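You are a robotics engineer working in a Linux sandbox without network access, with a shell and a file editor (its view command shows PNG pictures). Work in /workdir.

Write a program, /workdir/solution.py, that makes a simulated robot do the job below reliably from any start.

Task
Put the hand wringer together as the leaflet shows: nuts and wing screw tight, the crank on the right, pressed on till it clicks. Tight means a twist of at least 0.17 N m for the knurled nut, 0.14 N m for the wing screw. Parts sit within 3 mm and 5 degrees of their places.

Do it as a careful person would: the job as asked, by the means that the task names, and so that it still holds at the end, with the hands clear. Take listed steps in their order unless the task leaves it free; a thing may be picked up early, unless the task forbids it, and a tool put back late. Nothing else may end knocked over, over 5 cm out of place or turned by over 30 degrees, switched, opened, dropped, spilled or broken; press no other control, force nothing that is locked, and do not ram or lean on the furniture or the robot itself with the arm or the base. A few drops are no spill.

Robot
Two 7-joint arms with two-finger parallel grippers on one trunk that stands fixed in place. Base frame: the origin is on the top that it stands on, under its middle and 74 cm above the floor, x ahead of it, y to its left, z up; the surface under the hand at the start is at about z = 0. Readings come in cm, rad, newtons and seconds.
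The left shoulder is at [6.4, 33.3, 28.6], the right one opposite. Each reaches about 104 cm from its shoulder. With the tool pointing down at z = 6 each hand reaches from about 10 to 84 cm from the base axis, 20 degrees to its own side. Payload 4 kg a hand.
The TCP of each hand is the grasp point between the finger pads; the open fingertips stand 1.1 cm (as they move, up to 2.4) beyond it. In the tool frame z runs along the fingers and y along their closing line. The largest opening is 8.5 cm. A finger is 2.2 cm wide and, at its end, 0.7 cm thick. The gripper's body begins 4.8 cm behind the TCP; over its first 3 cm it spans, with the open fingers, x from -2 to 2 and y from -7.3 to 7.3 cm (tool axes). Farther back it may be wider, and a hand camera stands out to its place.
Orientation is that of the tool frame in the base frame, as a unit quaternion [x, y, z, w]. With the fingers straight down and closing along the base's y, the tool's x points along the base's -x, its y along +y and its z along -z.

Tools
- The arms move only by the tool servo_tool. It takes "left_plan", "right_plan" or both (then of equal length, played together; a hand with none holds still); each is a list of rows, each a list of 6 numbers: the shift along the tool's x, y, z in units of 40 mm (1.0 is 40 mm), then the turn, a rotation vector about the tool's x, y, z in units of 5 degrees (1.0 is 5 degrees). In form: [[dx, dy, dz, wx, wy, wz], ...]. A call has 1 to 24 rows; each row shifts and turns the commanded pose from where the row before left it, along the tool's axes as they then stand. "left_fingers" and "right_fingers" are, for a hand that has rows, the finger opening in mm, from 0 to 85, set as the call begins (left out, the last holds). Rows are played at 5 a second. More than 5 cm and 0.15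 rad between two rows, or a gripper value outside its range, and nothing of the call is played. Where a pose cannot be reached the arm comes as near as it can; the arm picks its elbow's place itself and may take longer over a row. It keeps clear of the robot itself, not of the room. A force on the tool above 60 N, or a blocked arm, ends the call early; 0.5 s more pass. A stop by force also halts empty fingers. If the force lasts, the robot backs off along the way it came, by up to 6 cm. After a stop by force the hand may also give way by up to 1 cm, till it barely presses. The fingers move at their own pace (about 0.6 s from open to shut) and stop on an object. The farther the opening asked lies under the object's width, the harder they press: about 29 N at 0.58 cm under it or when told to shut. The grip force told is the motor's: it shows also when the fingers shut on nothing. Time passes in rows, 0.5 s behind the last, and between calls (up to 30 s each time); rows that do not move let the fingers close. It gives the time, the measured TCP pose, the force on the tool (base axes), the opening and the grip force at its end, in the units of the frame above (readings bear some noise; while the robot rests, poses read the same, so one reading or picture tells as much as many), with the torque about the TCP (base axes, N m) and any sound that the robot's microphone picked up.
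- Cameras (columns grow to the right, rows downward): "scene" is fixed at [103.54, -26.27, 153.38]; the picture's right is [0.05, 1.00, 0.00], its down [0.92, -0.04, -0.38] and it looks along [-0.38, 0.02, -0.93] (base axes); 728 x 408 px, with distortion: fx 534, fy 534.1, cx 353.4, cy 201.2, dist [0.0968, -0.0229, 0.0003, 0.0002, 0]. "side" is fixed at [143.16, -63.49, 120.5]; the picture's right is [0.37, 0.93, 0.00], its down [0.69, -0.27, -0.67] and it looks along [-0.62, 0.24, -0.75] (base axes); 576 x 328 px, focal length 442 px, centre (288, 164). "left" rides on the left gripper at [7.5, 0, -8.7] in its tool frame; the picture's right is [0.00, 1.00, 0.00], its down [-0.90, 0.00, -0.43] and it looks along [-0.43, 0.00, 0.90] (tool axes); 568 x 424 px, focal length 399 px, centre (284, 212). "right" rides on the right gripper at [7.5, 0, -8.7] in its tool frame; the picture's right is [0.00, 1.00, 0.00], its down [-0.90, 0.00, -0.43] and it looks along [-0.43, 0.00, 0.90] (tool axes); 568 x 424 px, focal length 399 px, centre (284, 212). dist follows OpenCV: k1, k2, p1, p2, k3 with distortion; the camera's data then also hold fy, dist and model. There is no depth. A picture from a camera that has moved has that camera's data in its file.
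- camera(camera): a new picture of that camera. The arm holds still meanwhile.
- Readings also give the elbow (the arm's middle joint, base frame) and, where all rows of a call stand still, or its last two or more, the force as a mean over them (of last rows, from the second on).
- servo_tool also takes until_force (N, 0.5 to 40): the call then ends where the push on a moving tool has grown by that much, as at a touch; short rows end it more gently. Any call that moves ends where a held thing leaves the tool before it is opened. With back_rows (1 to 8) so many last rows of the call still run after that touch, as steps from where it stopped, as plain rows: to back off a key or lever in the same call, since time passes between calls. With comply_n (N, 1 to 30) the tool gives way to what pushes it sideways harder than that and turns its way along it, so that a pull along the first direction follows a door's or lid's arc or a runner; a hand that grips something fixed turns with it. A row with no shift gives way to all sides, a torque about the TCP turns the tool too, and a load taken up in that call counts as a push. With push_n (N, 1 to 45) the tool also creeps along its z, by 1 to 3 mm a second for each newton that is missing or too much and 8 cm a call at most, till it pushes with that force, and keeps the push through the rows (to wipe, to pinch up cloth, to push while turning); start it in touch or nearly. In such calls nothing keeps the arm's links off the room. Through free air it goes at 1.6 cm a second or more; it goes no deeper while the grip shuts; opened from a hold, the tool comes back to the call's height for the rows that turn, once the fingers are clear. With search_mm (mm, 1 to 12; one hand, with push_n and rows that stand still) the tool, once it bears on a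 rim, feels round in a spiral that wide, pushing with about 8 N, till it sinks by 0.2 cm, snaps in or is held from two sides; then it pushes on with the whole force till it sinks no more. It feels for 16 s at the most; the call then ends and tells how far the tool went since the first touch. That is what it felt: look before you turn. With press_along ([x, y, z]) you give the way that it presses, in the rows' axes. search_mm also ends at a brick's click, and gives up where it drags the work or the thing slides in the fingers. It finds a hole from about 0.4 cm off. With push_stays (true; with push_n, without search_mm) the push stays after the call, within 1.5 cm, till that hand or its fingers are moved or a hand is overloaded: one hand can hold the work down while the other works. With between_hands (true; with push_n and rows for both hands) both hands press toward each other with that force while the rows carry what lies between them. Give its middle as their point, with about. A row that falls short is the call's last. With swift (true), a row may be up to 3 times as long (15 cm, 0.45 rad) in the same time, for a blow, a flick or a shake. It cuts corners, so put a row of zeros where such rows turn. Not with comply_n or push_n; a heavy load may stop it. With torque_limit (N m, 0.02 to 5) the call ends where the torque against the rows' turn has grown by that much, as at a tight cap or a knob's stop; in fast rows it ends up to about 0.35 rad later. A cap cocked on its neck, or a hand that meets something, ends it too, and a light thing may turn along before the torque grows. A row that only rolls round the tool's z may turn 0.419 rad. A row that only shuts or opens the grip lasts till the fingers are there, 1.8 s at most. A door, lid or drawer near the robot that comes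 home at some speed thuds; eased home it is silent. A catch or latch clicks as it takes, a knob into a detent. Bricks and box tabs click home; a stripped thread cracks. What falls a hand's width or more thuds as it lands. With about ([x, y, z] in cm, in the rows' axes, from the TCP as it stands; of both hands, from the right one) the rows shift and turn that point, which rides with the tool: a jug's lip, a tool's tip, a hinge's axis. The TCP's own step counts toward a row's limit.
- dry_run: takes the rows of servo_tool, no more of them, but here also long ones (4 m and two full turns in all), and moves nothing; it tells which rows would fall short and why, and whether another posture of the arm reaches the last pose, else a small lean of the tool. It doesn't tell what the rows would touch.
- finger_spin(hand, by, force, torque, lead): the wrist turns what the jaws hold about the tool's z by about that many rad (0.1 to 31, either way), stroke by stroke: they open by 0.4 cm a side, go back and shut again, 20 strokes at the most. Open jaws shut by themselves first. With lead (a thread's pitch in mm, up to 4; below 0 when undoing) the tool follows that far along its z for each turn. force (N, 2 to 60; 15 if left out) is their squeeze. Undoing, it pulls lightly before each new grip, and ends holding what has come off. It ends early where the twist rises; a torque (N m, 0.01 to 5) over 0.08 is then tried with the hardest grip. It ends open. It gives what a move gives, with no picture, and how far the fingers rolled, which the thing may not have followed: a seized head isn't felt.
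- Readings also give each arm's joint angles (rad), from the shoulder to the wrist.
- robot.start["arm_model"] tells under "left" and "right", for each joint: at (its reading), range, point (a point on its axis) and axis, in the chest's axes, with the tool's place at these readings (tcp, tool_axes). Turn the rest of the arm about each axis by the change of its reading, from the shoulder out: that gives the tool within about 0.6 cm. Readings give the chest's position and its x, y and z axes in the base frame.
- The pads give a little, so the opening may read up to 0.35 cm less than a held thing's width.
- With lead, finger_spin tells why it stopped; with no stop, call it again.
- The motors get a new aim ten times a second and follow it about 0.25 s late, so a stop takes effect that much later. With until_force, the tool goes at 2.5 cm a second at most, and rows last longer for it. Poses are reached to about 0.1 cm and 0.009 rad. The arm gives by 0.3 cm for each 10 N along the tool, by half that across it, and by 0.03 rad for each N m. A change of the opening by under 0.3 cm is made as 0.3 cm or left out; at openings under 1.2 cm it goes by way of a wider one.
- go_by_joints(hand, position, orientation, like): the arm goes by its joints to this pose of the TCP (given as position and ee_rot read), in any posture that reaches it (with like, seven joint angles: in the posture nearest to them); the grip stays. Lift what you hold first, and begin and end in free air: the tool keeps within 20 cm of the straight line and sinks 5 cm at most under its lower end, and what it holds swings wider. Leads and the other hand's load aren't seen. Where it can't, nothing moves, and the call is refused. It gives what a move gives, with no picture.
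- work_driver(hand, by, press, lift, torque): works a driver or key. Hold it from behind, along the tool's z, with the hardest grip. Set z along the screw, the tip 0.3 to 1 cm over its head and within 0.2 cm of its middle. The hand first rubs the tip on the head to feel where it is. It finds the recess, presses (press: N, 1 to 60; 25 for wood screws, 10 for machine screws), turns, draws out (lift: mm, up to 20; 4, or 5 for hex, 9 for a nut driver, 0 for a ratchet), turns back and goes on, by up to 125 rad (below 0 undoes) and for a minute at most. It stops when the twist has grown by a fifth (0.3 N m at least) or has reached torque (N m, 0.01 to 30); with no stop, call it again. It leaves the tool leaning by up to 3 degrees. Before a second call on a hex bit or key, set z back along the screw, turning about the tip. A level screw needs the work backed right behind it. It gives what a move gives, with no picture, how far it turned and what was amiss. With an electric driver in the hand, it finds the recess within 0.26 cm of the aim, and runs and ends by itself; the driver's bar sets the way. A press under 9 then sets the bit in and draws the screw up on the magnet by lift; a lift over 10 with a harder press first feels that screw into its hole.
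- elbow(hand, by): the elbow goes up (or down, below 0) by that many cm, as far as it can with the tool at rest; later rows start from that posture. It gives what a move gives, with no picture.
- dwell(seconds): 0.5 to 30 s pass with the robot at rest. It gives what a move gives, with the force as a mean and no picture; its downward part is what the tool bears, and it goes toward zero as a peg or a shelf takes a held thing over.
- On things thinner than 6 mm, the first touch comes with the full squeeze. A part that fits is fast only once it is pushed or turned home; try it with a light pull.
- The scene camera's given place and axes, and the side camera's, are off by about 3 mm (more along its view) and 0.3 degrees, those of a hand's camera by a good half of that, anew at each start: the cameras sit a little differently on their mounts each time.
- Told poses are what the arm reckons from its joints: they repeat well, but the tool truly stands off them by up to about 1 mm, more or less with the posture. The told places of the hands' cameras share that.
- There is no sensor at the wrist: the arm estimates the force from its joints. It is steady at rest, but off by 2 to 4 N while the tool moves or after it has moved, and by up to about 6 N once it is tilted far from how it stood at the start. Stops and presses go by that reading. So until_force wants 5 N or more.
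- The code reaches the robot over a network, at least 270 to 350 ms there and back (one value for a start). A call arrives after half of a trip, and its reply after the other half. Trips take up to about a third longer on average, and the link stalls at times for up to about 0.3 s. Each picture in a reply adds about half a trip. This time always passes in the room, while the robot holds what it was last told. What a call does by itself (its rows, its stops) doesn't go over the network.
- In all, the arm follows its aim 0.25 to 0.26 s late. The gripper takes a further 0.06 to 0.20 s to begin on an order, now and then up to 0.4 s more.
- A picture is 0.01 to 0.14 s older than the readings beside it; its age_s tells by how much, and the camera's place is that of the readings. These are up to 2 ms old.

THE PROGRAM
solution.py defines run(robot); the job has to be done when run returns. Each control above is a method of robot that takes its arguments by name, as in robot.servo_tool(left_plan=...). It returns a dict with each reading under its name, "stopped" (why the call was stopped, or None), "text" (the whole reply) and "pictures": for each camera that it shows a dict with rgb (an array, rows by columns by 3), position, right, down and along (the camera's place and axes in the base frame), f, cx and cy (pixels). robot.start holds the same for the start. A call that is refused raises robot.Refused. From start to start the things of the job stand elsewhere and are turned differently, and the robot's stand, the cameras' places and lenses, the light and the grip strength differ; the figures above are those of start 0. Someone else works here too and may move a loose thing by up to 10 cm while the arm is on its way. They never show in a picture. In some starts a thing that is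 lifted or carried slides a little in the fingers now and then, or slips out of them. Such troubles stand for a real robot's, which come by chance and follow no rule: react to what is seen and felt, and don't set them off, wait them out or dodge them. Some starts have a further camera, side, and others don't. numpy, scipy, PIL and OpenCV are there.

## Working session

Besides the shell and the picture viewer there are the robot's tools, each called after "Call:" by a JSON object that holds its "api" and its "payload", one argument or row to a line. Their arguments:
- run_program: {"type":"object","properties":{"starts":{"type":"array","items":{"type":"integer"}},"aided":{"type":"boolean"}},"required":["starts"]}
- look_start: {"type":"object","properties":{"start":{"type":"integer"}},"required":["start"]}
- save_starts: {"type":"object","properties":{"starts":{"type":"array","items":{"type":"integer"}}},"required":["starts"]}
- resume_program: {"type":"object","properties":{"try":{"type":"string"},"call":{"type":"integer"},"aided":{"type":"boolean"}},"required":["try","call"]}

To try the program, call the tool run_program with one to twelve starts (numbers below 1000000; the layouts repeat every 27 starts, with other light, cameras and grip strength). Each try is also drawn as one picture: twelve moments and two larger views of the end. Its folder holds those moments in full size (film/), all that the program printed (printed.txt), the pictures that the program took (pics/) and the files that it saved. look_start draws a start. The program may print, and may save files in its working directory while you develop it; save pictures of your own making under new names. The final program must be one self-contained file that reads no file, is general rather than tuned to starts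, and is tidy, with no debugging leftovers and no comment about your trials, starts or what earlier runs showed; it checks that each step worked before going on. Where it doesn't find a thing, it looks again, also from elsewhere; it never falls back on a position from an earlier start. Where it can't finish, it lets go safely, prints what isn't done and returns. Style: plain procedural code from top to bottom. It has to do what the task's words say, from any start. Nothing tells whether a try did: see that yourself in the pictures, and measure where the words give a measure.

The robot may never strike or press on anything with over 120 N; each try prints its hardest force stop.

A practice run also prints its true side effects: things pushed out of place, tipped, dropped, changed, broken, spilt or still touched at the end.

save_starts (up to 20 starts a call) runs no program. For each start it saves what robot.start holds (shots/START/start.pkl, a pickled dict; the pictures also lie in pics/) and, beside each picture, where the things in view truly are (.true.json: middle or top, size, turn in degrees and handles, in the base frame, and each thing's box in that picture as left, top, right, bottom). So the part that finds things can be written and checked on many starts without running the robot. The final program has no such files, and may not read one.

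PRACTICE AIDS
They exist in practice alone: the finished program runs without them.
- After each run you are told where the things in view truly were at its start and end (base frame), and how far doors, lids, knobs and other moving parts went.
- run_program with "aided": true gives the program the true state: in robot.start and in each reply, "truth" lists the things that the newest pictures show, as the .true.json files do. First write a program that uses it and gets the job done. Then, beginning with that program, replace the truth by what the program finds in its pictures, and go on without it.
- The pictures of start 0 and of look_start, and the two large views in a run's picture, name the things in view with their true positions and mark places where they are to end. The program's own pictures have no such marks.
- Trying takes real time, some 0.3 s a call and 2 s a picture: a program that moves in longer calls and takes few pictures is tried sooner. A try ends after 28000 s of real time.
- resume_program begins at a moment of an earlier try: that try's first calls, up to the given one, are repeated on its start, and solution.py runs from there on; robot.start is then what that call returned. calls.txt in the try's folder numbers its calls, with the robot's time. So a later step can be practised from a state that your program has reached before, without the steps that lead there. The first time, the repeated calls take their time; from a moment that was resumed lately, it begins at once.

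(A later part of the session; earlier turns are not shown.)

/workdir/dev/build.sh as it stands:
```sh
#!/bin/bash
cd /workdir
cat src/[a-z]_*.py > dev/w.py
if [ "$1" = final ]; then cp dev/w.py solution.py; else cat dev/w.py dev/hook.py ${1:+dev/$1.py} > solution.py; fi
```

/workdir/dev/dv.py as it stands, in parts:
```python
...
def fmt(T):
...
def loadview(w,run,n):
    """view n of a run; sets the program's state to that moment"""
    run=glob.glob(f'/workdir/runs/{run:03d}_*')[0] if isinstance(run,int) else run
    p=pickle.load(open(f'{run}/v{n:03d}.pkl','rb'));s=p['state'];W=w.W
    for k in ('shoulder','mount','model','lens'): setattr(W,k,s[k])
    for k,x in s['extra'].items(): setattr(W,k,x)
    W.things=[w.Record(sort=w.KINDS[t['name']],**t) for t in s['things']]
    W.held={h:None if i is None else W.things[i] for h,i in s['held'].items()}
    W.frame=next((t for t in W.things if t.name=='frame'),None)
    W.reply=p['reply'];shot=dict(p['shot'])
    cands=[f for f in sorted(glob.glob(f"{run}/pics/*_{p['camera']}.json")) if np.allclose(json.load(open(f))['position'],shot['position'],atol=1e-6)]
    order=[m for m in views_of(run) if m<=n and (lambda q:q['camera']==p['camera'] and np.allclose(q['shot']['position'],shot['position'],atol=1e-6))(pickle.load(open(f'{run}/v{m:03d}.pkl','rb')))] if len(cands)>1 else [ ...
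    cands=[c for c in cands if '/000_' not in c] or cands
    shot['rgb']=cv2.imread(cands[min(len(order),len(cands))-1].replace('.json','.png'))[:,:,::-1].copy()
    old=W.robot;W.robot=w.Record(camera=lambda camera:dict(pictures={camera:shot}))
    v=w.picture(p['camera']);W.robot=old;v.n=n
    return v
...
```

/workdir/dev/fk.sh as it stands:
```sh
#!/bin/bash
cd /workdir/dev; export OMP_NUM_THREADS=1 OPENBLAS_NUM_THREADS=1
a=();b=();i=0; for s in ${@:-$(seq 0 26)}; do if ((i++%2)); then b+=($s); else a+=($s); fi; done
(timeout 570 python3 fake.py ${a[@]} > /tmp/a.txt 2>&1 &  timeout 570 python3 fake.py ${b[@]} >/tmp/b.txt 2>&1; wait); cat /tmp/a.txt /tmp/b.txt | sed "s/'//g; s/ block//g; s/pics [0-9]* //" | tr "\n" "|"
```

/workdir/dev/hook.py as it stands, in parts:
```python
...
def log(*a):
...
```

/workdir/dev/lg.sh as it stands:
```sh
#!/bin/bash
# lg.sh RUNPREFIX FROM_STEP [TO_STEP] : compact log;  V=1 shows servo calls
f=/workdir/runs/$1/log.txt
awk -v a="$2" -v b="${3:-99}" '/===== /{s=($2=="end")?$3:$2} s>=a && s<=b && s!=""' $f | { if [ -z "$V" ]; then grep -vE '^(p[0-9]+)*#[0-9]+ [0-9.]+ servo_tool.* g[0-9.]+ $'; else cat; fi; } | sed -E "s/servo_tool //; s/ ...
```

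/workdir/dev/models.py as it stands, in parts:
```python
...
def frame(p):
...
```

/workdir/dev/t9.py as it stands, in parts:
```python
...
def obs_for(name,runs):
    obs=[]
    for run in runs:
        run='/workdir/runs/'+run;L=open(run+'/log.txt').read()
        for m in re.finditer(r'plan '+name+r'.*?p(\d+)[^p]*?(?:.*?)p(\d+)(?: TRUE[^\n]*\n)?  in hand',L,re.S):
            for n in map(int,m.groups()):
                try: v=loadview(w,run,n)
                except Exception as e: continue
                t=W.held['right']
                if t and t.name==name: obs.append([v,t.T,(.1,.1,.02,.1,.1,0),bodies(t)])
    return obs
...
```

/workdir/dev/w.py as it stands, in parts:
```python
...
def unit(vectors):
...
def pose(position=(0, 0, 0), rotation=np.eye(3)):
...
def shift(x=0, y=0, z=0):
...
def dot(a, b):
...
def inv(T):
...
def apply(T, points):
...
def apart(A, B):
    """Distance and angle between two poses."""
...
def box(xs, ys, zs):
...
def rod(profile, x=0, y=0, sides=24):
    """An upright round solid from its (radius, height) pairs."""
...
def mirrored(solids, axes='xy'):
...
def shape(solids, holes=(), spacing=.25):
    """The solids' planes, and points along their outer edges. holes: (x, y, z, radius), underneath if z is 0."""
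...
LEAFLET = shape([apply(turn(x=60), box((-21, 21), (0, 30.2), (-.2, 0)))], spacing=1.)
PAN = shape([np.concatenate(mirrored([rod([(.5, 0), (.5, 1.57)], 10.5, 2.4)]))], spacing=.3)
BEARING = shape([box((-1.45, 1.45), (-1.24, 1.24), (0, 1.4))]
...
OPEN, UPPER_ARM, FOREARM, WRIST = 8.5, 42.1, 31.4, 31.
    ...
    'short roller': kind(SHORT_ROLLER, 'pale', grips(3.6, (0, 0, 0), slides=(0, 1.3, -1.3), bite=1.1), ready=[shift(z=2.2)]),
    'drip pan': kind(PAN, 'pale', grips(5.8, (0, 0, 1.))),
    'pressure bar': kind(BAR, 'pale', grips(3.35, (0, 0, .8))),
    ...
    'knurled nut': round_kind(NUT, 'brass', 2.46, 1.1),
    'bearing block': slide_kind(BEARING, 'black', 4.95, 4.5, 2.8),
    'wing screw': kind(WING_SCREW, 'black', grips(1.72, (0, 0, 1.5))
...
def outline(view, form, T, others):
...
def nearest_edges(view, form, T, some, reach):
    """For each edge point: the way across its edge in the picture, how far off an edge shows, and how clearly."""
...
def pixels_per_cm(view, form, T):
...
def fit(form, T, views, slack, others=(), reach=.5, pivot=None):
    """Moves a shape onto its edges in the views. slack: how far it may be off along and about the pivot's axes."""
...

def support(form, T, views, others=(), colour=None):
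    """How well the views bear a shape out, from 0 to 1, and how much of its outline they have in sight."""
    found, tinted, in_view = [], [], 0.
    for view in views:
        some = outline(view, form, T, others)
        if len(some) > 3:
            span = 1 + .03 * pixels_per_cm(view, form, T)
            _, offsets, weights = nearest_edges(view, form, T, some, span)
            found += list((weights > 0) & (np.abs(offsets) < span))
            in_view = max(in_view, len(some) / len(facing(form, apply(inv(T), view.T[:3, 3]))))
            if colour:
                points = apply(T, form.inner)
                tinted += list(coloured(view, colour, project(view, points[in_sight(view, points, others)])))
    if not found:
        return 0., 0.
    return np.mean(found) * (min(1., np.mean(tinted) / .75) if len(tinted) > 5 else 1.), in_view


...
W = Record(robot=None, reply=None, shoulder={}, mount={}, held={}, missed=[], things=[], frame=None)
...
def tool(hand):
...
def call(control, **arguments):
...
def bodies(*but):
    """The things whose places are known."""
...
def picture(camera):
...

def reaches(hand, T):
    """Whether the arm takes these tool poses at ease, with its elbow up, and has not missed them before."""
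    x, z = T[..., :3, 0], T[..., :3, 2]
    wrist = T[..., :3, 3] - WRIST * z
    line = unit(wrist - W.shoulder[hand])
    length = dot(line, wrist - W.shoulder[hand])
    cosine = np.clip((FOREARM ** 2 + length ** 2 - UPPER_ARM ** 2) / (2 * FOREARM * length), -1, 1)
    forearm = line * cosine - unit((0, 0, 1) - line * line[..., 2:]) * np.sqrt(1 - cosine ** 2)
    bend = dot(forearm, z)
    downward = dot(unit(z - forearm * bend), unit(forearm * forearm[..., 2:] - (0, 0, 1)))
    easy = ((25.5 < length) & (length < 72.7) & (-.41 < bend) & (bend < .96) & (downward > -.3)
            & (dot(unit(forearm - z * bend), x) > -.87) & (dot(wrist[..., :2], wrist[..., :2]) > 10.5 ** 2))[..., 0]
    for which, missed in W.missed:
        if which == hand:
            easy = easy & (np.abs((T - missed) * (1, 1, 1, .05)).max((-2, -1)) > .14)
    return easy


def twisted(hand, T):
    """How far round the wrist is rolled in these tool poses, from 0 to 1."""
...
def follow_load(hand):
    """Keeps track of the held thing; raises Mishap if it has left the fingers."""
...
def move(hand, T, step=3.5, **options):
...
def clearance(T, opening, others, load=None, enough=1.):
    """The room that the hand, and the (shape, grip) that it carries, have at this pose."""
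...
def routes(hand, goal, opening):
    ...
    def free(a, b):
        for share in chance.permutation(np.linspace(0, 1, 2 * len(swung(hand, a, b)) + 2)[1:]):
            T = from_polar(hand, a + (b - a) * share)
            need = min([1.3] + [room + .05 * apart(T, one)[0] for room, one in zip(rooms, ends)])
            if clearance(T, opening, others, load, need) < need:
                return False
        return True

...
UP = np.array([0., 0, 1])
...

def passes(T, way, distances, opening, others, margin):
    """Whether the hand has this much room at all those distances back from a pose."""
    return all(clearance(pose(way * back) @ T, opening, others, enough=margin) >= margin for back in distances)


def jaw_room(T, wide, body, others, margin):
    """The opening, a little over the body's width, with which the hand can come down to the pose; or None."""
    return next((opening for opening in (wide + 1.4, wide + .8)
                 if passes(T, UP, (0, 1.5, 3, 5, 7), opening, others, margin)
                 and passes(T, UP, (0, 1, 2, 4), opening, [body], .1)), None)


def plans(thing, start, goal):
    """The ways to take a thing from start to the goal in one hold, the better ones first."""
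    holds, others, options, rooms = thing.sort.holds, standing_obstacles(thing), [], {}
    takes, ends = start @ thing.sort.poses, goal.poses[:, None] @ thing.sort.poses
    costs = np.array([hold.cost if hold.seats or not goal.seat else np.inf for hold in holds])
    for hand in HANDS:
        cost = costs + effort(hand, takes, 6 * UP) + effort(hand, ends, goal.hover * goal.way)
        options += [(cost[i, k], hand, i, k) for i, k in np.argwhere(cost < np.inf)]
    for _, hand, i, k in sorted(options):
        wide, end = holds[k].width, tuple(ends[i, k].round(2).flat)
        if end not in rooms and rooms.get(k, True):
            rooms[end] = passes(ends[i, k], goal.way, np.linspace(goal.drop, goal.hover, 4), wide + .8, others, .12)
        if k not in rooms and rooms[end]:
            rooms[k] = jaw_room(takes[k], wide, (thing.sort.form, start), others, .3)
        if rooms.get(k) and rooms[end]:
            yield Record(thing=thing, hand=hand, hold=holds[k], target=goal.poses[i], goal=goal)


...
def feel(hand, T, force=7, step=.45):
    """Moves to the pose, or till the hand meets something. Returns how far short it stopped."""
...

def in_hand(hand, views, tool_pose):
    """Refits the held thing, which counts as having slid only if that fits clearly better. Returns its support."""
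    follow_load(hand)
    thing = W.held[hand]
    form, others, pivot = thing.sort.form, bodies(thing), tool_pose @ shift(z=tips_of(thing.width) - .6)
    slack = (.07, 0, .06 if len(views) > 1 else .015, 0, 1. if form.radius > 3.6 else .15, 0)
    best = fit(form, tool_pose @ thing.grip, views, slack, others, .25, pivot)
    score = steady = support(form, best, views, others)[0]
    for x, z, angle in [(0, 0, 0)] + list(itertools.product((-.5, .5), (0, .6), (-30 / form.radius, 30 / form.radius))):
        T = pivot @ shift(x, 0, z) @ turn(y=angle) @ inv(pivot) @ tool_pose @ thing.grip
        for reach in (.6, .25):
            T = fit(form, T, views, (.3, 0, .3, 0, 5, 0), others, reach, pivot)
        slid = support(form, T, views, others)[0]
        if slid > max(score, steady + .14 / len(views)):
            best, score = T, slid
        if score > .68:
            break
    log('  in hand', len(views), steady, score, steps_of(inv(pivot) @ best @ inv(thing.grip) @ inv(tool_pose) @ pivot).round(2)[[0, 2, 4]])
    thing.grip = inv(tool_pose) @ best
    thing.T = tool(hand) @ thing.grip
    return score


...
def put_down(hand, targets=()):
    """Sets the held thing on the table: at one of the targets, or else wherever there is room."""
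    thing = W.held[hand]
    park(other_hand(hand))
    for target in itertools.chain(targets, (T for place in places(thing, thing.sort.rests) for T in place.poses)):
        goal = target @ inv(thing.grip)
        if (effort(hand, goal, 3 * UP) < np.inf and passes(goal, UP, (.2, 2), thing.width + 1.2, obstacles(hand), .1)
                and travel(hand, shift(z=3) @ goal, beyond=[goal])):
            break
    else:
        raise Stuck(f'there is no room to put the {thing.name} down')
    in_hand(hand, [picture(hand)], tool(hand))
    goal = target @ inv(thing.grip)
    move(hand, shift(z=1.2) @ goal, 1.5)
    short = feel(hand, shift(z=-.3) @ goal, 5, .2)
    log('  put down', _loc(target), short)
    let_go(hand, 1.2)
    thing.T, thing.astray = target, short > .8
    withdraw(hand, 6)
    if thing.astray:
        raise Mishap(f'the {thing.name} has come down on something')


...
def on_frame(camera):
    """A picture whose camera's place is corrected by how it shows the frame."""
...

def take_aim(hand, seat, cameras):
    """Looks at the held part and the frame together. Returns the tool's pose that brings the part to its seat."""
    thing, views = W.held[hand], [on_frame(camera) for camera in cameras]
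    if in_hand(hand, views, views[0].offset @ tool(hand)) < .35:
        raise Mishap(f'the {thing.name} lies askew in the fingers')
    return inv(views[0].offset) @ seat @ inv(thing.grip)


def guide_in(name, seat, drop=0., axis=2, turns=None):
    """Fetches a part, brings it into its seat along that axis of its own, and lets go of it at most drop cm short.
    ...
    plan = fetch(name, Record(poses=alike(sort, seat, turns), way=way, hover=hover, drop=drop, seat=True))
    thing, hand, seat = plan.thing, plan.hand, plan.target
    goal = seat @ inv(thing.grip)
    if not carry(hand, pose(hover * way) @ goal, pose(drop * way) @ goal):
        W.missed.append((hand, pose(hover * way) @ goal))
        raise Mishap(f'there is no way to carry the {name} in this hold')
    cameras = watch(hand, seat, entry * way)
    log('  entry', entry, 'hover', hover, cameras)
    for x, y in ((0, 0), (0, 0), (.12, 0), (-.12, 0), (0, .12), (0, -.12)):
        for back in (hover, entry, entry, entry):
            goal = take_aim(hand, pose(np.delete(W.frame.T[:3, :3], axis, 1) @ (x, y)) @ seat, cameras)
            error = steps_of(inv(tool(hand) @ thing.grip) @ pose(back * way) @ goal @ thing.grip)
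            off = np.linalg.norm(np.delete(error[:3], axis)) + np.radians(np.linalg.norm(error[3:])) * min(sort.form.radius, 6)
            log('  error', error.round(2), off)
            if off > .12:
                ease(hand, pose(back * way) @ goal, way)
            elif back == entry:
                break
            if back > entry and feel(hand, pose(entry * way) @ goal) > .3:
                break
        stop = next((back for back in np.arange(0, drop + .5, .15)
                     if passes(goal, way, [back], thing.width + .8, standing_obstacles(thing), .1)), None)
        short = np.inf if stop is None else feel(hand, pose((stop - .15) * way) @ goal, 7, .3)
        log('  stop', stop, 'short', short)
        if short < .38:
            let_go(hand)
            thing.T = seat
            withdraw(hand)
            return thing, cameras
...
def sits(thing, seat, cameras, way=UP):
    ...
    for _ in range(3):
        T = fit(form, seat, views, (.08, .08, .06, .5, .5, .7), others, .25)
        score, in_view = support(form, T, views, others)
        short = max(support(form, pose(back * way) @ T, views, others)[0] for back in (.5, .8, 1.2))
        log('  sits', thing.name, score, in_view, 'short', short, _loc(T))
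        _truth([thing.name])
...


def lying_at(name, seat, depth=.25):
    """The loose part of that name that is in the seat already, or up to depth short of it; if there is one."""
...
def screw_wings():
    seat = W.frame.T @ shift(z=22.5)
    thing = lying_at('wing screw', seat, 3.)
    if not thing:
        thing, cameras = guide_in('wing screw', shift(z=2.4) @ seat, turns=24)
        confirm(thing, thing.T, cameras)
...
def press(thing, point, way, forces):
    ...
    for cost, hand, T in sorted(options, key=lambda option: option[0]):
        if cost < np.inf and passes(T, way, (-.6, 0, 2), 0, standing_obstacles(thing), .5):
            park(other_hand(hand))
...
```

View /workdir/v/a.png

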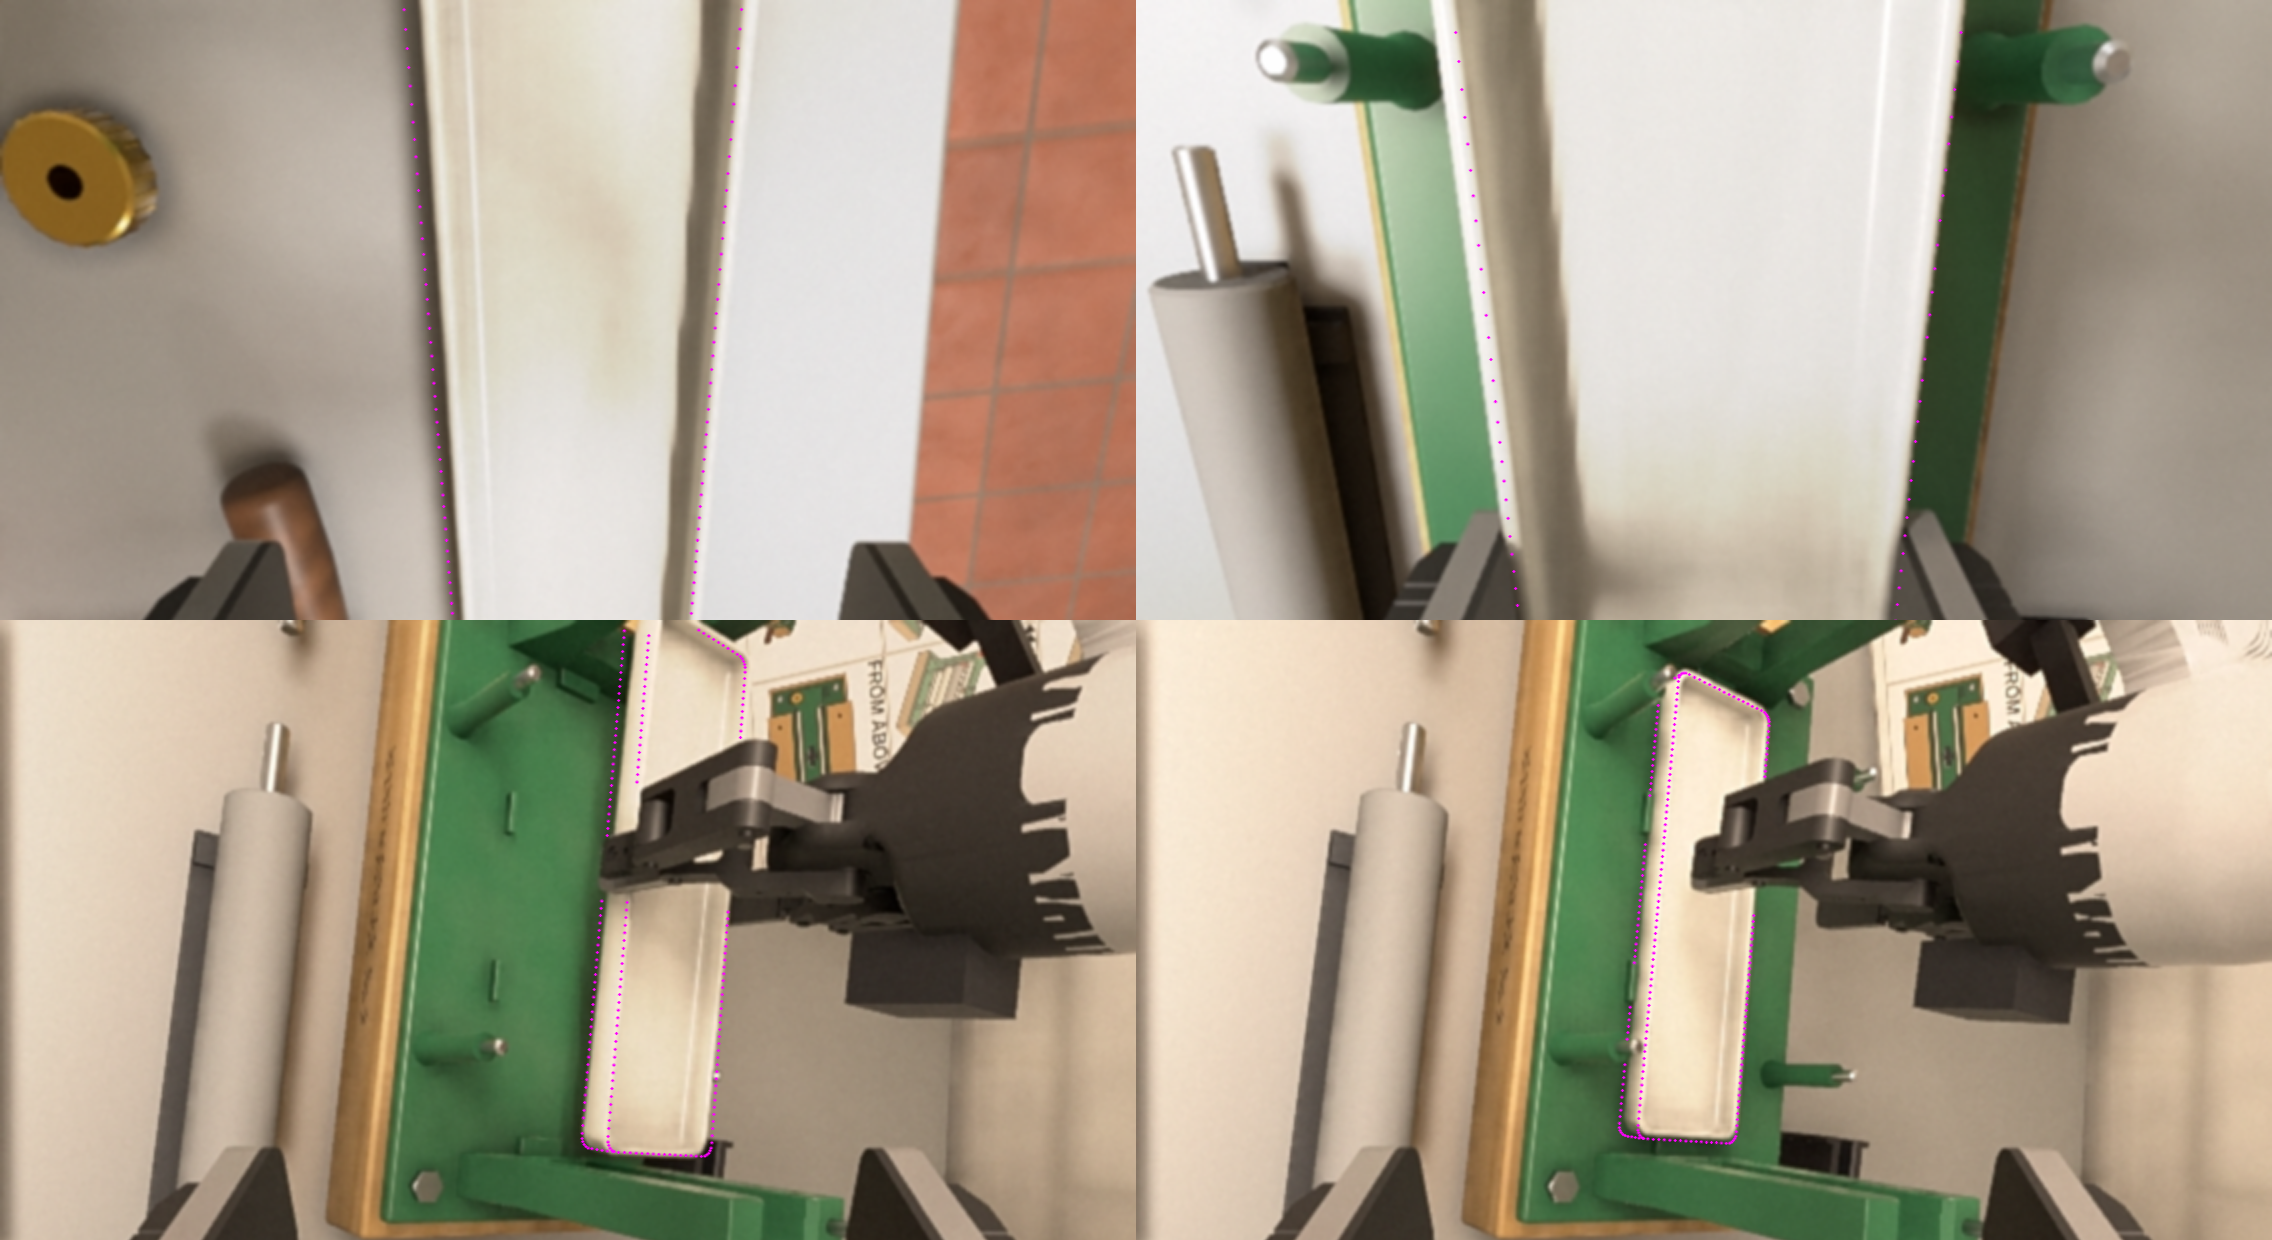

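```bash
cd /workdir
python3 - <<'E'
import re
def sub(f,a,b,n=1):
    s=open(f).read(); assert s.count(a)>=1,(f,a); assert n==0 or s.count(a)==n,(f,a,s.count(a)); open(f,'w').write(s.replace(a,b))
open('/workdir/dev/sub.py','w').write('''def sub(f,a,b,n=1):
    f='/workdir/src/'+[x for x in __import__('os').listdir('/workdir/src') if x.startswith(f+'_')][0]
    s=open(f).read(); assert s.count(a)>=1,(f,a); assert n==0 or s.count(a)==n,(f,a,s.count(a)); open(f,'w').write(s.replace(a,b))
''')
E
cd dev; python3 - <<'E'
from sub import sub
sub('b','''PAN = shape([np.concatenate(mirrored([rod([(.5, 0), (.5, 1.57)], 10.5, 2.4)]))], spacing=.3)''',
'''PAN = shape([box((-10.8, 10.8), (-2.7, 2.7), (0, .2))] + mirrored([box((-10.5, 10.5), (2.69, 2.9), (0, 1.57))], 'y')
            + mirrored([box((10.79, 11), (-2.4, 2.4), (0, 1.57))], 'x')
            + mirrored([np.r_[box((10.5,), (2.69, 2.9), (0, 1.57)), box((10.79, 11), (2.4,), (0, 1.57)),
                              box((10.85,), (2.75,), (0, 1.57))]]), spacing=.3)''')
sub('c','''def support(form, T, views, others=(), colour=None):
    """How well the views bear a shape out, from 0 to 1, and how much of its outline they have in sight."""
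    found, tinted, in_view = [], [], 0.
    for view in views:
        some = outline(view, form, T, others)
        if len(some) > 3:
            span = 1 + .03 * pixels_per_cm(view, form, T)
            _, offsets, weights = nearest_edges(view, form, T, some, span)
            found += list((weights > 0) & (np.abs(offsets) < span))
''','''def support(form, T, views, others=(), colour=None, across=(0, 0, 0)):
    """How well the views bear a shape out, from 0 to 1, and how much of its outline they have in sight.

    With across, edges that run that way do not count."""
    found, tinted, in_view = [], [], 0.
    for view in views:
        some = outline(view, form, T, others)
        if len(some) > 3:
            span = 1 + .03 * pixels_per_cm(view, form, T)
            _, offsets, weights = nearest_edges(view, form, T, some, span)
            found += list(((weights > 0) & (np.abs(offsets) < span))[np.abs(form.tangents[some] @ (across @ T[:3, :3])) < .7])
''')
sub('d','''def reaches(hand, T):
    """Whether the arm takes these tool poses at ease, with its elbow up, and has not missed them before."""
    x, z = T[..., :3, 0], T[..., :3, 2]
    wrist = T[..., :3, 3] - WRIST * z
    line = unit(wrist - W.shoulder[hand])
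    length = dot(line, wrist - W.shoulder[hand])
    cosine = np.clip((FOREARM ** 2 + length ** 2 - UPPER_ARM ** 2) / (2 * FOREARM * length), -1, 1)
    forearm = line * cosine - unit((0, 0, 1) - line * line[..., 2:]) * np.sqrt(1 - cosine ** 2)
    bend = dot(forearm, z)
''','''def posture(hand, T):
    """For these tool poses, with the elbow up: the wrist, its distance from the shoulder, and the way the forearm points."""
    wrist = T[..., :3, 3] - WRIST * T[..., :3, 2]
    line = unit(wrist - W.shoulder[hand])
    length = dot(line, wrist - W.shoulder[hand])
    cosine = np.clip((FOREARM ** 2 + length ** 2 - UPPER_ARM ** 2) / (2 * FOREARM * length), -1, 1)
    return wrist, length, line * cosine - unit((0, 0, 1) - line * line[..., 2:]) * np.sqrt(1 - cosine ** 2)


def off_walls(hand, T):
    """Whether the wrist and the elbow keep away from the walls behind the wringer and behind the robot."""
    wrist, _, forearm = posture(hand, T)
    elbow = wrist - FOREARM * forearm
    return ((apply(inv(W.frame.T), wrist)[..., 1] < 37) & (apply(inv(W.frame.T), elbow)[..., 1] < 34)
            & (apply(inv(W.frame.T), elbow)[..., 0] < 84))


def reaches(hand, T):
    """Whether the arm takes these tool poses at ease and has not missed them before."""
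    x, z = T[..., :3, 0], T[..., :3, 2]
    wrist, length, forearm = posture(hand, T)
    bend = dot(forearm, z)
''')
sub('d','''10.5 ** 2))[..., 0]
''','''10.5 ** 2))[..., 0]
    easy = easy & off_walls(hand, T)
''')
sub('d','''            if clearance(T, opening, others, load, need) < need:
                return False''','''            if not off_walls(hand, T) or clearance(T, opening, others, load, need) < need:
                return False''')
sub('f','''def passes(T, way, distances, opening, others, margin):
    """Whether the hand has this much room at all those distances back from a pose."""
    return all(clearance(pose(way * back) @ T, opening, others, enough=margin) >= margin for back in distances)
''','''def passes(T, way, distances, openings, others, margin):
    """Whether the hand has this much room at all those distances back from a pose, with each of the openings."""
    return all(clearance(pose(way * back) @ T, opening, others, enough=margin) >= margin
               for opening in openings for back in distances)
''')
sub('f','''passes(T, UP, (0, 1.5, 3, 5, 7), opening, others, margin)
                 and passes(T, UP, (0, 1, 2, 4), opening, [body], .1)''','''passes(T, UP, (0, 1.5, 3, 5, 7), (opening, wide), others, margin)
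                 and passes(T, UP, (0, 1, 2, 4), [opening], [body], .1)''')
sub('f','goal.hover, 4), wide + .8, others','goal.hover, 4), (wide + .8, wide), others')
sub('g','(.2, 2), thing.width + 1.2, obst','(.2, 2), (thing.width + 1.2, thing.width), obst')
sub('h','[back], thing.width + .8, standing','[back], (thing.width + .8, thing.width), standing')
sub('h','(-.6, 0, 2), 0, standing','(-.6, 0, 2), [0], standing')
sub('g','''def in_hand(hand, views, tool_pose):
    """Refits the held thing, which counts as having slid only if that fits clearly better. Returns its support."""''',
'''def in_hand(hand, views, tool_pose, trust=.16):
    """Refits the held thing, which counts as having slid only if that fits better by trust. Returns its support."""''')
sub('g','''    slack = (.07, 0, .06 if len(views) > 1 else .015, 0, 1. if form.radius > 3.6 else .15, 0)
    best = fit(form, tool_pose @ thing.grip, views, slack, others, .25, pivot)
    score = steady = support(form, best, views, others)[0]
''','''    slack = (.07, 0, .06, 0, .15, 0) if len(views) > 1 else (.05, 0, .015, 0, .03, 0)
    fits = [fit(form, pivot @ shift(x) @ inv(pivot) @ tool_pose @ thing.grip, views, slack, others, .25, pivot)
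            for x in ((0, -.3, .3) if form.radius > 8 and len(views) > 1 else (0,))]
    best = max(fits, key=lambda T: support(form, T, views, others, across=pivot[:3, 0])[0])
    score = steady = support(form, best, views, others)[0]
''')
sub('g','steady + .14 / len(views))','steady + trust)')
sub('h','''def take_aim(hand, seat, cameras):''','''def take_aim(hand, seat, cameras, trust):''')
sub('h','views[0].offset @ tool(hand)) < .35','views[0].offset @ tool(hand), trust) < .35')
sub('h','''    for x, y in ((0, 0), (0, 0), (.12, 0), (-.12, 0), (0, .12), (0, -.12)):
''','''    for x, y, trust in ((0, 0, .16), (0, 0, .04), (.12, 0, .1), (-.12, 0, .1), (0, .12, .1), (0, -.12, .1)):
''')
sub('h','@ seat, cameras)\n            error','@ seat, cameras, trust)\n            error')
sub('h','''        score, in_view = support(form, T, views, others)
        short = max(support(form, pose(back * way) @ T, views, others)[0] for back in (.5, .8, 1.2))
''','''        score, in_view = support(form, T, views, others, across=way)
        short = max(support(form, pose(back * way) @ T, views, others, across=way)[0] for back in (.5, .8, 1.2))
''')
sub('h','''        thing, cameras = guide_in('wing screw', shift(z=2.4) @ seat, turns=24)''','''        thing, cameras = guide_in('wing screw', shift(z=.66) @ seat, 1.5, turns=24)''')
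sub('h',"thing = lying_at('wing screw', seat, 3.)","thing = lying_at('wing screw', seat, 1.2)")
E
cd ..; dev/build.sh x_a; cd dev; cat > t_tmp.py <<'E'
from dv import *
import w,re
from w import *
w.log=lambda *a:0;w._truth=lambda *a:0
for run,name,ns,seat in (('018_start20','bearing block',None,shift(-13,0,7.86)),('018_start8','bearing block',None,shift(-13,0,7.86)),('018_start1','bearing block',None,shift(-13,0,7.86)),('018_start9','drip pan',None,shift(z=5.48)),('018_start4','drip pan',None,shift(z=5.48)),('018_start2','drip pan',None,shift(z=5.48))):
    run='/workdir/runs/'+run;txt=open(run+'/log.txt').read()
    i=txt.index('sits '+name);ns=[int(x) for x in re.findall(r'p(\d+)(?=\D)',txt[:i])[-2:]]
    vs=[]
    for n in ns:
        v=loadview(w,run,n);old=w.picture;w.picture=lambda c:v;vs.append(w.on_frame(v.camera));w.picture=old
    seat=W.frame.T@seat;th=min([t for t in W.things if t.name==name],key=lambda t:apart(t.T,seat)[0]);form=th.sort.form;o=bodies(th)
    T=fit(form,seat,vs,(.08,.08,.06,.5,.5,.7),o,.25)
    print(run[-8:],ns,fmt(inv(W.frame.T)@T),np.round([support(form,shift(z=b)@T,vs,o,across=UP)[0] for b in (0,.3,.5,.8,1.2)],2))
E
python3 t_tmp.py
```

```text
_start20 [92, 93] [-12.96   0.05   7.86] [-0.21 -0.12 -0.07] [0.61 0.47 0.39 0.36 0.21]
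8_start8 [101, 102] [-13.     0.01   7.86] [ 0.13 -0.06 -0.07] [0.58 0.44 0.33 0.4  0.31]
8_start1 [139, 140] [-12.95   0.02   7.87] [-0.06 -0.04  0.23] [0.75 0.62 0.49 0.54 0.48]
8_start9 [115, 116] [0.   0.07 5.42] [-0.14 -0.03  0.09] [0.82 0.51 0.2  0.2  0.4 ]
8_start4 [76, 77] [ 0.02 -0.1   5.45] [ 0.12 -0.04  0.17] [0.88 0.63 0.47 0.39 0.31]
8_start2 [67, 68] [0.06 0.   5.46] [-0.   -0.19  0.64] [0.83 0.61 0.41 0.33 0.36]
```

```bash
cd /workdir/dev; python3 - <<'E'
from sub import sub
sub('h','score > max(.5, short + .08)','score > max(.42, short + .1)')
E
cd ..; dev/build.sh x_a; echo '{"resume":"018_start4/s14.pkl"}' > dev/cfg.json; dev/fk.sh 4 0
```

```text
4 ok sim 971 cpu 19 [r:bearing, r:bearing, r:spring]|0 ok sim 992 cpu 17 [r:bearing, r:spring]|
```

Call:
{"api": "resume_program", "payload": {
  "try": "018_start4",
  "call": 559,
  "aided": true
}}

```text
start 4: the program ran to its end; ended at 1562 s after 81 calls; force stops 0; side effects: wr screw is still touched; picture: runs/019_start4/film.png
truly, at the start (base frame, cm): drip pan middle [36.5, 5.5, 0.8], turned 138.0 degrees; bearing block middle [20.7, -24.8, 2.8], turned 124.0 degrees; bearing block middle [13.1, -27.1, 2.8], turned 122.0 degrees; long roller middle [67.3, -40.2, 2.2], turned -135.0 degrees; short roller middle [42.6, -15.4, 2.2], turned -135.0 degrees; pressure block middle [23.9, -17.7, 1.5], turned 116.0 degrees; pressure block middle [15.7, -12.3, 1.5], turned 129.0 degrees; coil spring middle [19.0, -20.3, 1.1], turned 166.0 degrees; coil spring middle [12.0, -16.6, 1.1], turned 149.0 degrees; pressure bar middle [55.6, -17.8, 0.8], turned 141.0 degrees; thrust pad middle [31.9, -11.6, 0.5], turned 115.0 degrees; top bar middle [78.8, -40.1, 1.0], turned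 133.0 degrees; feed board middle [65.2, -47.7, 0.6], turned 134.0 degrees; feed board middle [44.3, -57.6, 0.6], turned 139.0 degrees; knurled nut middle [5.2, -24.4, 0.8], turned 150.0 degrees; knurled nut middle [20.2, 6.2, 0.8], turned 105.0 degrees
truly, at the end (base frame, cm): drip pan middle [39.6, -31.0, 6.3], turned -45.0 degrees; bearing block middle [30.4, -21.9, 10.7], turned 135.0 degrees; bearing block middle [48.8, -40.3, 10.7], turned 135.0 degrees; long roller middle [38.8, -30.3, 9.7], turned -135.0 degrees; short roller middle [39.6, -31.1, 13.3], turned -135.0 degrees; pressure block middle [30.4, -21.9, 15.2], turned 135.0 degrees; pressure block middle [48.8, -40.3, 15.2], turned 135.0 degrees; pressure bar middle [39.6, -31.1, 18.5], turned 135.0 degrees; thrust pad middle [39.7, -31.0, 19.2], turned 129.0 degrees; top bar middle [39.6, -31.1, 21.5], turned 135.0 degrees; feed board middle [65.2, -47.7, 0.6], turned 134.0 degrees; feed board middle [44.3, -57.6, 0.6], turned 139.0 degrees; knurled nut middle [28.8, -23.5, 22.5], turned -85.0 degrees; knurled nut middle [50.4, -38.7, 22.5], turned 34.0 degrees; wing screw middle [39.6, -30.7, 26.1], turned -119.0 degrees; crank handle middle [24.0, -2.0, 1.0], turned -166.0 degrees
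14 Stuck('there is no room to put the wing screw down')
```

```bash
cd /workdir; V=1 dev/lg.sh 019_start4 14 14 | grep -v "on frame" | cut -c1-190 | head -90
```

```text
===== 14 call 559 clock 1443.8 cpu 2 wall 1661
plan wing screw left 2.0 [40.41 7.1 6.22] [-179.94 23.94 -178.82]
#561 1447.5 {right: 9} [-6.27 22.68 41.97] [-179.85 -0.03 -175.02] F[-1.2, 0.9, 0.4] w3.76 g0.1 
#563 1451.9 {left: 16, left_fingers: 52.199999999999996} [40.57 7.17 12.31] [-179.93 23.96 -178.96] F[0.9, 0.5, -1.1] w5.28 g0.1 
p564 check wing screw 0.8 0.73 [-0.17 -0.03 0. 0. -0. -0.77]
#565 1453.9 {left: 3, left_fingers: 31.200000000000003} [40.19 6.99 8.66] [-179.96 24.13 -179.38] F[1.5, -0.6, -1.8] w3.08 g0.1 
#566 1455.9 {left: 6, until_force: 7} [40.2 7.12 6.26] [-179.93 24.16 -179.75] F[0.3, -0.7, -0.2] w3.08 g0.0 
#567 1457.7 {left: 3, left_fingers: 10.2} [40.14 7.17 6.25] [-179.93 24.16 -179.75] F[0.2, -0.6, -1.3] w1.8 g30.7 
#568 1460.5 {left: 10, until_force: 20} [40.39 7.06 10.71] [-180. 23.38 -179.83] F[1.1, 0.4, -2.0] w1.8 g30.3 
#570 1467.0 {left: 24} [11.17 -2.55 33.91] [179.46 20.95 -102.55] F[0.4, 0.0, -1.9] w1.8 g30.4 
#571 1471.0 {left: 16} [0.16 -11.07 11.3 ] [-179.78 24.27 -74.43] F[1.0, -0.1, -3.1] w1.8 g30.3 
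#572 1473.4 {left: 8} [0.27 -10.75 29.49] [-179.65 23.99 -74.98] F[1.1, 0.8, -0.2] w1.8 g30.9 
#573 1478.8 {left: 23, until_force: 9} [0.27 -0.88 29.39] [-179.93 24.27 -75.14] F[0.9, 0.2, -1.5] w1.8 g30.8 
#575 1482.5 {right: 12, right_fingers: 85.0} [-0.79 14. 39.98] [-136.17 -10.64 -169.66] F[-0.6, -1.2, 0.1] w8.52 g0.1 
 entry 2.8 hover 3.1 [left, right]
 in hand 2 0.66 0.66 [0.01 0.03 -0.02]
 error [0.21 -0.08 0.02 -0.18 0.03 0.02] 0.24
#578 1485.7 {left: 3} [0.28 -0.68 29.46] [179.96 24.33 -75.17] F[0.1, 0.0, -1.0] w1.8 g30.3 
#579 1486.7 {left: 1, until_force: 7} [0.3 -0.66 29.22] [179.96 24.33 -75.17] F[0.3, 0.1, -1.4] w1.8 g30.4 
 in hand 2 0.65 0.65 [0.01 -0.01 -0.01]
 error [0. 0.05 -0.05 -0.16 -0. 0.02] 0.06
#582 1490.6 {left: 10, until_force: 7} [0.27 -0.71 28.34] [-179.91 24.26 -75.04] F[0.3, 0.5, -0.5] w1.8 g30.5 stopped in row 6 (left hand): FORCE
#583 1492.2 {left: 8, until_force: 7} [0.27 -0.75 28.3 ] [-179.91 24.26 -75.04] F[2.1, -0.2, -1.4] w1.8 g30.4 stopped in row 4 (left hand): FORCE
 stop 0.0 short 2.08
#584 1493.6 {left: 3} [0.21 -0.61 29.47] [-179.93 24.27 -75.14] F[0.7, 0.5, -2.6] w1.8 g30.1 
 in hand 2 0.65 0.65 [-0.02 -0.01 -0.01]
 error [-0.07 -0.02 -0.01 -0.06 -0.07 0.03] 0.08
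#587 1496.3 {left: 1, until_force: 7} [0.26 -0.71 29.2 ] [-179.44 24.56 -74.88] F[0.2, 0.9, -1.8] w1.8 g30.6 
 in hand 2 0.64 0.69 [-0.12 0.22 -5.53]
 error [-0.32 0.02 0.11 0.37 5.76 -0.04] 0.66
#590 1500.0 {left: 3} [0.31 -0.65 29.34] [179.56 18.76 -75.29] F[1.7, -0.6, -1.1] w1.8 g30.3 
 in hand 2 0.68 0.68 [-0.01 -0.03 -0. ]
 error [-0.06 -0.04 -0.05 -0.59 0.05 0.01] 0.11
#593 1503.5 {left: 10, until_force: 7} [0.26 -0.67 28.37] [179.81 19.17 -75.19] F[0.8, 0.7, -0.8] w1.8 g30.8 stopped in row 7 (left hand): FORCE
#594 1505.0 {left: 7, until_force: 7} [0.2 -0.76 28.39] [179.84 19. -75.24] F[0.0, -0.4, 1.0] w1.8 g30.6 stopped in row 4 (left hand): FORCE
 stop 0.0 short 2.05
#595 1506.4 {left: 3} [0.47 -0.71 28.87] [-179.49 18.81 -74.61] F[1.3, -0.2, -1.7] w1.8 g30.2 left hand out of reach, approached as far as the arm can: row 2 (row 2: joint 4 at its end (1 is
 in hand 2 0.61 0.61 [0.02 0. 0.01]
 error [0.03 0.03 0.77 0.29 0.06 -0.35] 0.07
#598 1509.3 {left: 2, until_force: 7} [0.51 -0.7 29.31] [179.89 18.58 -75.13] F[0.6, 0.3, -0.6] w1.8 g30.5 
 in hand 2 0.63 0.63 [-0.03 -0.04 0.01]
 error [0.02 0.03 -0.06 -0.29 -0.15 -0.04] 0.05
#601 1513.5 {left: 11, until_force: 7} [0.47 -0.67 28.41] [179.6 18.87 -75.38] F[0.6, 1.3, -1.7] w1.8 g30.3 stopped in row 8 (left hand): FORCE
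#602 1515.0 {left: 8, until_force: 7} [0.45 -0.75 28.37] [-179.83 19.08 -75.19] F[1.0, -0.9, -0.2] w1.8 g30.3 stopped in row 4 (left hand): FORCE
 stop 0.0 short 2.07
#603 1517.5 {left: 3} [0.63 -0.66 29.45] [-179.92 18.37 -74.84] F[0.5, 0.1, -2.5] w1.8 g30.2 
 in hand 2 0.64 0.64 [0.02 0.01 0.01]
 error [0.08 0.37 0.12 -0.12 -0.37 -0.28] 0.4
#606 1520.1 {left: 3} [0.63 -0.66 29.44] [-179.92 18.37 -74.84] F[0.5, 0.2, -2.6] w1.8 g30.7 left hand out of reach, approached as far as the arm can: row 1 (row 1: joint 4 at its end (1 is 
#607 1521.3 {left: 1, until_force: 7} [0.4 -0.76 29.23] [-179.78 19.09 -74.86] F[1.1, 0.1, -2.2] w1.8 g30.1 
 in hand 2 0.67 0.67 [-0.02 -0.02 0.01]
 error [0.1 0.16 0.01 0.06 0.35 -0.22] 0.21
#610 1524.0 {left: 3} [0.4 -0.76 29.25] [-179.78 19.09 -74.86] F[1.1, 0.0, -2.2] w1.8 g29.9 left hand out of reach, approached as far as the arm can: row 1 (row 1: joint 4 at its end (1 is a
 in hand 2 0.69 0.69 [0.02 0.01 0.01]
 error [0.1 0.15 -0.01 0.04 0.34 -0.21] 0.21
#613 1527.2 {left: 3} [0.3 -0.64 29.22] [179.64 18.7 -75.43] F[0.6, -0.5, -2.0] w1.8 g30.3 
 in hand 2 0.64 0.64 [-0. 0.02 0.01]
 error [-0.01 0.06 0.03 -0.51 -0.06 0.17] 0.09
#616 1531.1 {left: 10, until_force: 7} [0.14 -0.58 28.37] [179.65 19.21 -75.53] F[0.3, 0.0, -1.0] w1.8 g31.0 stopped in row 7 (left hand): FORCE
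#617 1532.6 {left: 7, until_force: 7} [0.11 -0.69 28.37] [-179.95 19.15 -75.31] F[1.5, -0.3, -1.6] w1.8 g30.7 stopped in row 4 (left hand): FORCE
 stop 0.0 short 2.07
#618 1533.9 {left: 3} [0.34 -0.61 28.85] [-179.91 18.62 -74.84] F[0.4, -0.3, -2.1] w1.8 g30.6 left hand out of reach, approached as far as the arm can: row 2 (row 2: joint 4 at its end (1 is
 in hand 2 0.63 0.63 [0.02 0.02 0.01]
 error [0.05 -0.04 0.75 -0.09 -0.16 -0.28] 0.08
#621 1536.9 {left: 2, until_force: 7} [0.44 -0.64 29.33] [-179.92 18.89 -75.04] F[1.0, -1.1, -1.1] w1.8 g29.6 
 in hand 2 0.65 0.65 [-0.01 -0.02 0.02]
 error [0.08 0.07 -0.05 -0.09 0.1 -0.09] 0.12
#624 1540.9 {left: 11, until_force: 7} [0.32 -0.61 28.33] [-179.73 18.76 -75.07] F[1.3, 0.1, -1.5] w1.8 g30.2 stopped in row 8 (left hand): FORCE
#625 1542.5 {left: 7, until_force: 7} [0.36 -0.63 28.33] [-179.8 18.67 -75.18] F[0.8, -0.4, -1.0] w1.8 g29.9 stopped in row 4 (left hand): FORCE
 stop 0.0 short 2.0
#626 1544.3 {left: 3} [0.48 -0.56 29.52] [179.84 19. -75.24] F[1.3, 0.0, -1.7] w1.8 g30.1 
 in hand 2 0.66 0.66 [-0. -0.03 0.02]
 error [-0.2 0.15 0.01 -0.34 0.19 0.04] 0.28
#629 1547.0 {left: 3} [0.48 -0.56 29.51] [179.84 19. -75.24] F[1.3, 0.0, -1.8] w1.8 g30.5 left hand out of reach, approached as far as the arm can: row 1 (row 1: joint 4 at its end (1 is at 
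#630 1548.0 {left: 1, until_force: 7} [0.45 -0.8 29.2 ] [-179.91 18.73 -75.2 ] F[1.0, 0.7, -1.0] w1.8 g30.4 
 in hand 2 0.65 0.65 [0.03 -0.01 0.02]
 error [0.07 0.09 0.03 -0.1 -0.11 0.09] 0.12
#633 1551.6 {left: 3} [0.31 -0.8 29.23] [-179.94 19.05 -74.89] F[0.8, 0.1, -0.8] w1.8 g30.2 
 in hand 2 0.67 0.67 [-0.02 -0.02 0.01]
 error [-0.01 -0.05 -0.04 -0.14 0.2 -0.24] 0.08
#636 1555.6 {left: 10, until_force: 7} [0.25 -0.76 28.34] [-179.8 18.83 -74.92] F[-0.1, 0.0, -0.8] w1.8 g30.6 stopped in row 8 (left hand): FORCE
#637 1557.2 {left: 7, until_force: 7} [0.22 -0.75 28.34] [179.97 18.95 -75.06] F[1.1, -1.0, -1.2] w1.8 g30.1 stopped in row 4 (left hand): FORCE
 stop 0.0 short 2.1
#638 1558.8 {left: 3} [0.53 -0.83 29.45] [-179.64 19.13 -75. ] F[-0.2, 0.4, -2.1] w1.8 g30.1 
MISHAP the wing screw does not go in
#640 1562.3 {right: 12} [-6.41 22.6 41.96] [179.9 -0. -174.81] F[-0.9, 1.4, -0.2] w8.52 g0.0 
CRASH File "solution.py", line 1544, in attempt
 regroup()
 ~~~~~~~^^
 File "solution.py", line 1531, in regroup
```

```bash
cd /workdir/dev; python3 - <<'E'
from sub import sub
sub('g','''def withdraw(hand, by=5):''','''def push(hand, way, force, rows=10, **options):
    """Presses against the way with this force. Returns the robot's report."""
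    text = call('servo_tool', **{hand + '_plan': [[0] * 6] * rows}, push_n=force,
                press_along=(-way @ tool(hand)[:3, :3]).tolist(), **options)['text']
    follow_load(hand)
    return text


def withdraw(hand, by=5):''')
sub('h','''    clicked = False
    for force in forces:
        clicked = clicked or 'click' in call('servo_tool', **{hand + '_plan': [[0] * 6] * 10}, push_n=force,
                                             press_along=(-way @ tool(hand)[:3, :3]).tolist())['text']
''','''    clicked = any('click' in push(hand, way, force) for force in forces)
''')
sub('h','''    for x, y, trust in ((0, 0, .16), (0, 0, .04), (.12, 0, .1), (-.12, 0, .1), (0, .12, .1), (0, -.12, .1)):
''','''    for trust in (.16, .1, .05):
''')
sub('h','take_aim(hand, pose(np.delete(W.frame.T[:3, :3], axis, 1) @ (x, y)) @ seat, cameras, trust)','take_aim(hand, seat, cameras, trust)')
sub('h','''        short = np.inf if stop is None else feel(hand, pose((stop - .15) * way) @ goal, 7, .3)
        log('  stop', stop, 'short', short)
        if short < .38:
''','''        if stop is None:
            break
        goal = pose(stop * way) @ goal
        if feel(hand, pose(-.15 * way) @ goal, 7, .3) > .38:
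            push(hand, way, 8, 3, search_mm=4)
        short = (tool(hand) - goal)[:3, 3] @ way
        log('  stop', stop, 'short', short, (tool(hand) - goal)[:3, 3] @ W.frame.T[:3, :3])
        if short < .25:
            if short < -.25:
                move(hand, pose(-short * way) @ tool(hand))
''')
sub('h','''        move(hand, pose(hover * way) @ goal, 1)
    raise''','''        move(hand, pose((hover - stop - short) * way) @ tool(hand), 1)
    raise''')
sub('f','''twisted(hand, T) + 3 * (1 + T[..., 2, 2]) + (hand == 'left') / 4, np.inf)''','''twisted(hand, T) + 3 * (1 + T[..., 2, 2]) + (hand == 'left') / 4 + stretch, np.inf)''')
sub('f','''    return np.where(able,''','''    stretch = np.maximum(posture(hand, pose(back) @ T)[1][..., 0] - 70, 0)
    return np.where(able,''')
E
cd ..; dev/build.sh x_a;  dev/fk.sh 4 0
```

```text
4 ok sim 968 cpu 26 [r:bearing, r:bearing, r:spring]|0 ok sim 993 cpu 20 [r:bearing, r:spring]|
```

Call:
{"api": "resume_program", "payload": {
  "try": "018_start4",
  "call": 559,
  "aided": true
}}

```text
start 4: the program ran to its end; ended at 1921 s after 317 calls; force stops 0; side effects: none; picture: runs/020_start4/film.png
truly, at the start (base frame, cm): drip pan middle [36.5, 5.5, 0.8], turned 138.0 degrees; bearing block middle [20.7, -24.8, 2.8], turned 124.0 degrees; bearing block middle [13.1, -27.1, 2.8], turned 122.0 degrees; long roller middle [67.3, -40.2, 2.2], turned -135.0 degrees; short roller middle [42.6, -15.4, 2.2], turned -135.0 degrees; pressure block middle [23.9, -17.7, 1.5], turned 116.0 degrees; pressure block middle [15.7, -12.3, 1.5], turned 129.0 degrees; coil spring middle [19.0, -20.3, 1.1], turned 166.0 degrees; coil spring middle [12.0, -16.6, 1.1], turned 149.0 degrees; pressure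 bar middle [55.6, -17.8, 0.8], turned 141.0 degrees; thrust pad middle [31.9, -11.6, 0.5], turned 115.0 degrees; top bar middle [78.8, -40.1, 1.0], turned 133.0 degrees; feed board middle [65.2, -47.7, 0.6], turned 134.0 degrees; feed board middle [44.3, -57.6, 0.6], turned 139.0 degrees; knurled nut middle [5.2, -24.4, 0.8], turned 150.0 degrees; knurled nut middle [20.2, 6.2, 0.8], turned 105.0 degrees
truly, at the end (base frame, cm): drip pan middle [39.6, -31.0, 6.3], turned -45.0 degrees; bearing block middle [30.4, -21.9, 10.7], turned 135.0 degrees; bearing block middle [48.8, -40.3, 10.7], turned 135.0 degrees; long roller middle [38.8, -30.3, 9.7], turned -135.0 degrees; short roller middle [39.6, -31.1, 13.3], turned -135.0 degrees; pressure block middle [30.4, -21.9, 15.2], turned 135.0 degrees; pressure block middle [48.8, -40.3, 15.2], turned 135.0 degrees; pressure bar middle [39.6, -31.1, 18.5], turned 135.0 degrees; thrust pad middle [39.7, -31.0, 19.2], turned 129.0 degrees; top bar middle [39.6, -31.1, 21.5], turned 135.0 degrees; feed board middle [65.2, -47.7, 0.6], turned 134.0 degrees; feed board middle [44.3, -57.6, 0.6], turned 139.0 degrees; knurled nut middle [28.8, -23.5, 22.5], turned -85.0 degrees; knurled nut middle [50.4, -38.7, 22.5], turned 34.0 degrees; wing screw middle [39.6, -31.1, 23.0], turned 169.0 degrees; crank handle middle [24.0, -2.0, 1.0], turned -166.0 degrees
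14 Stuck('the wing screw does not get tight')
```

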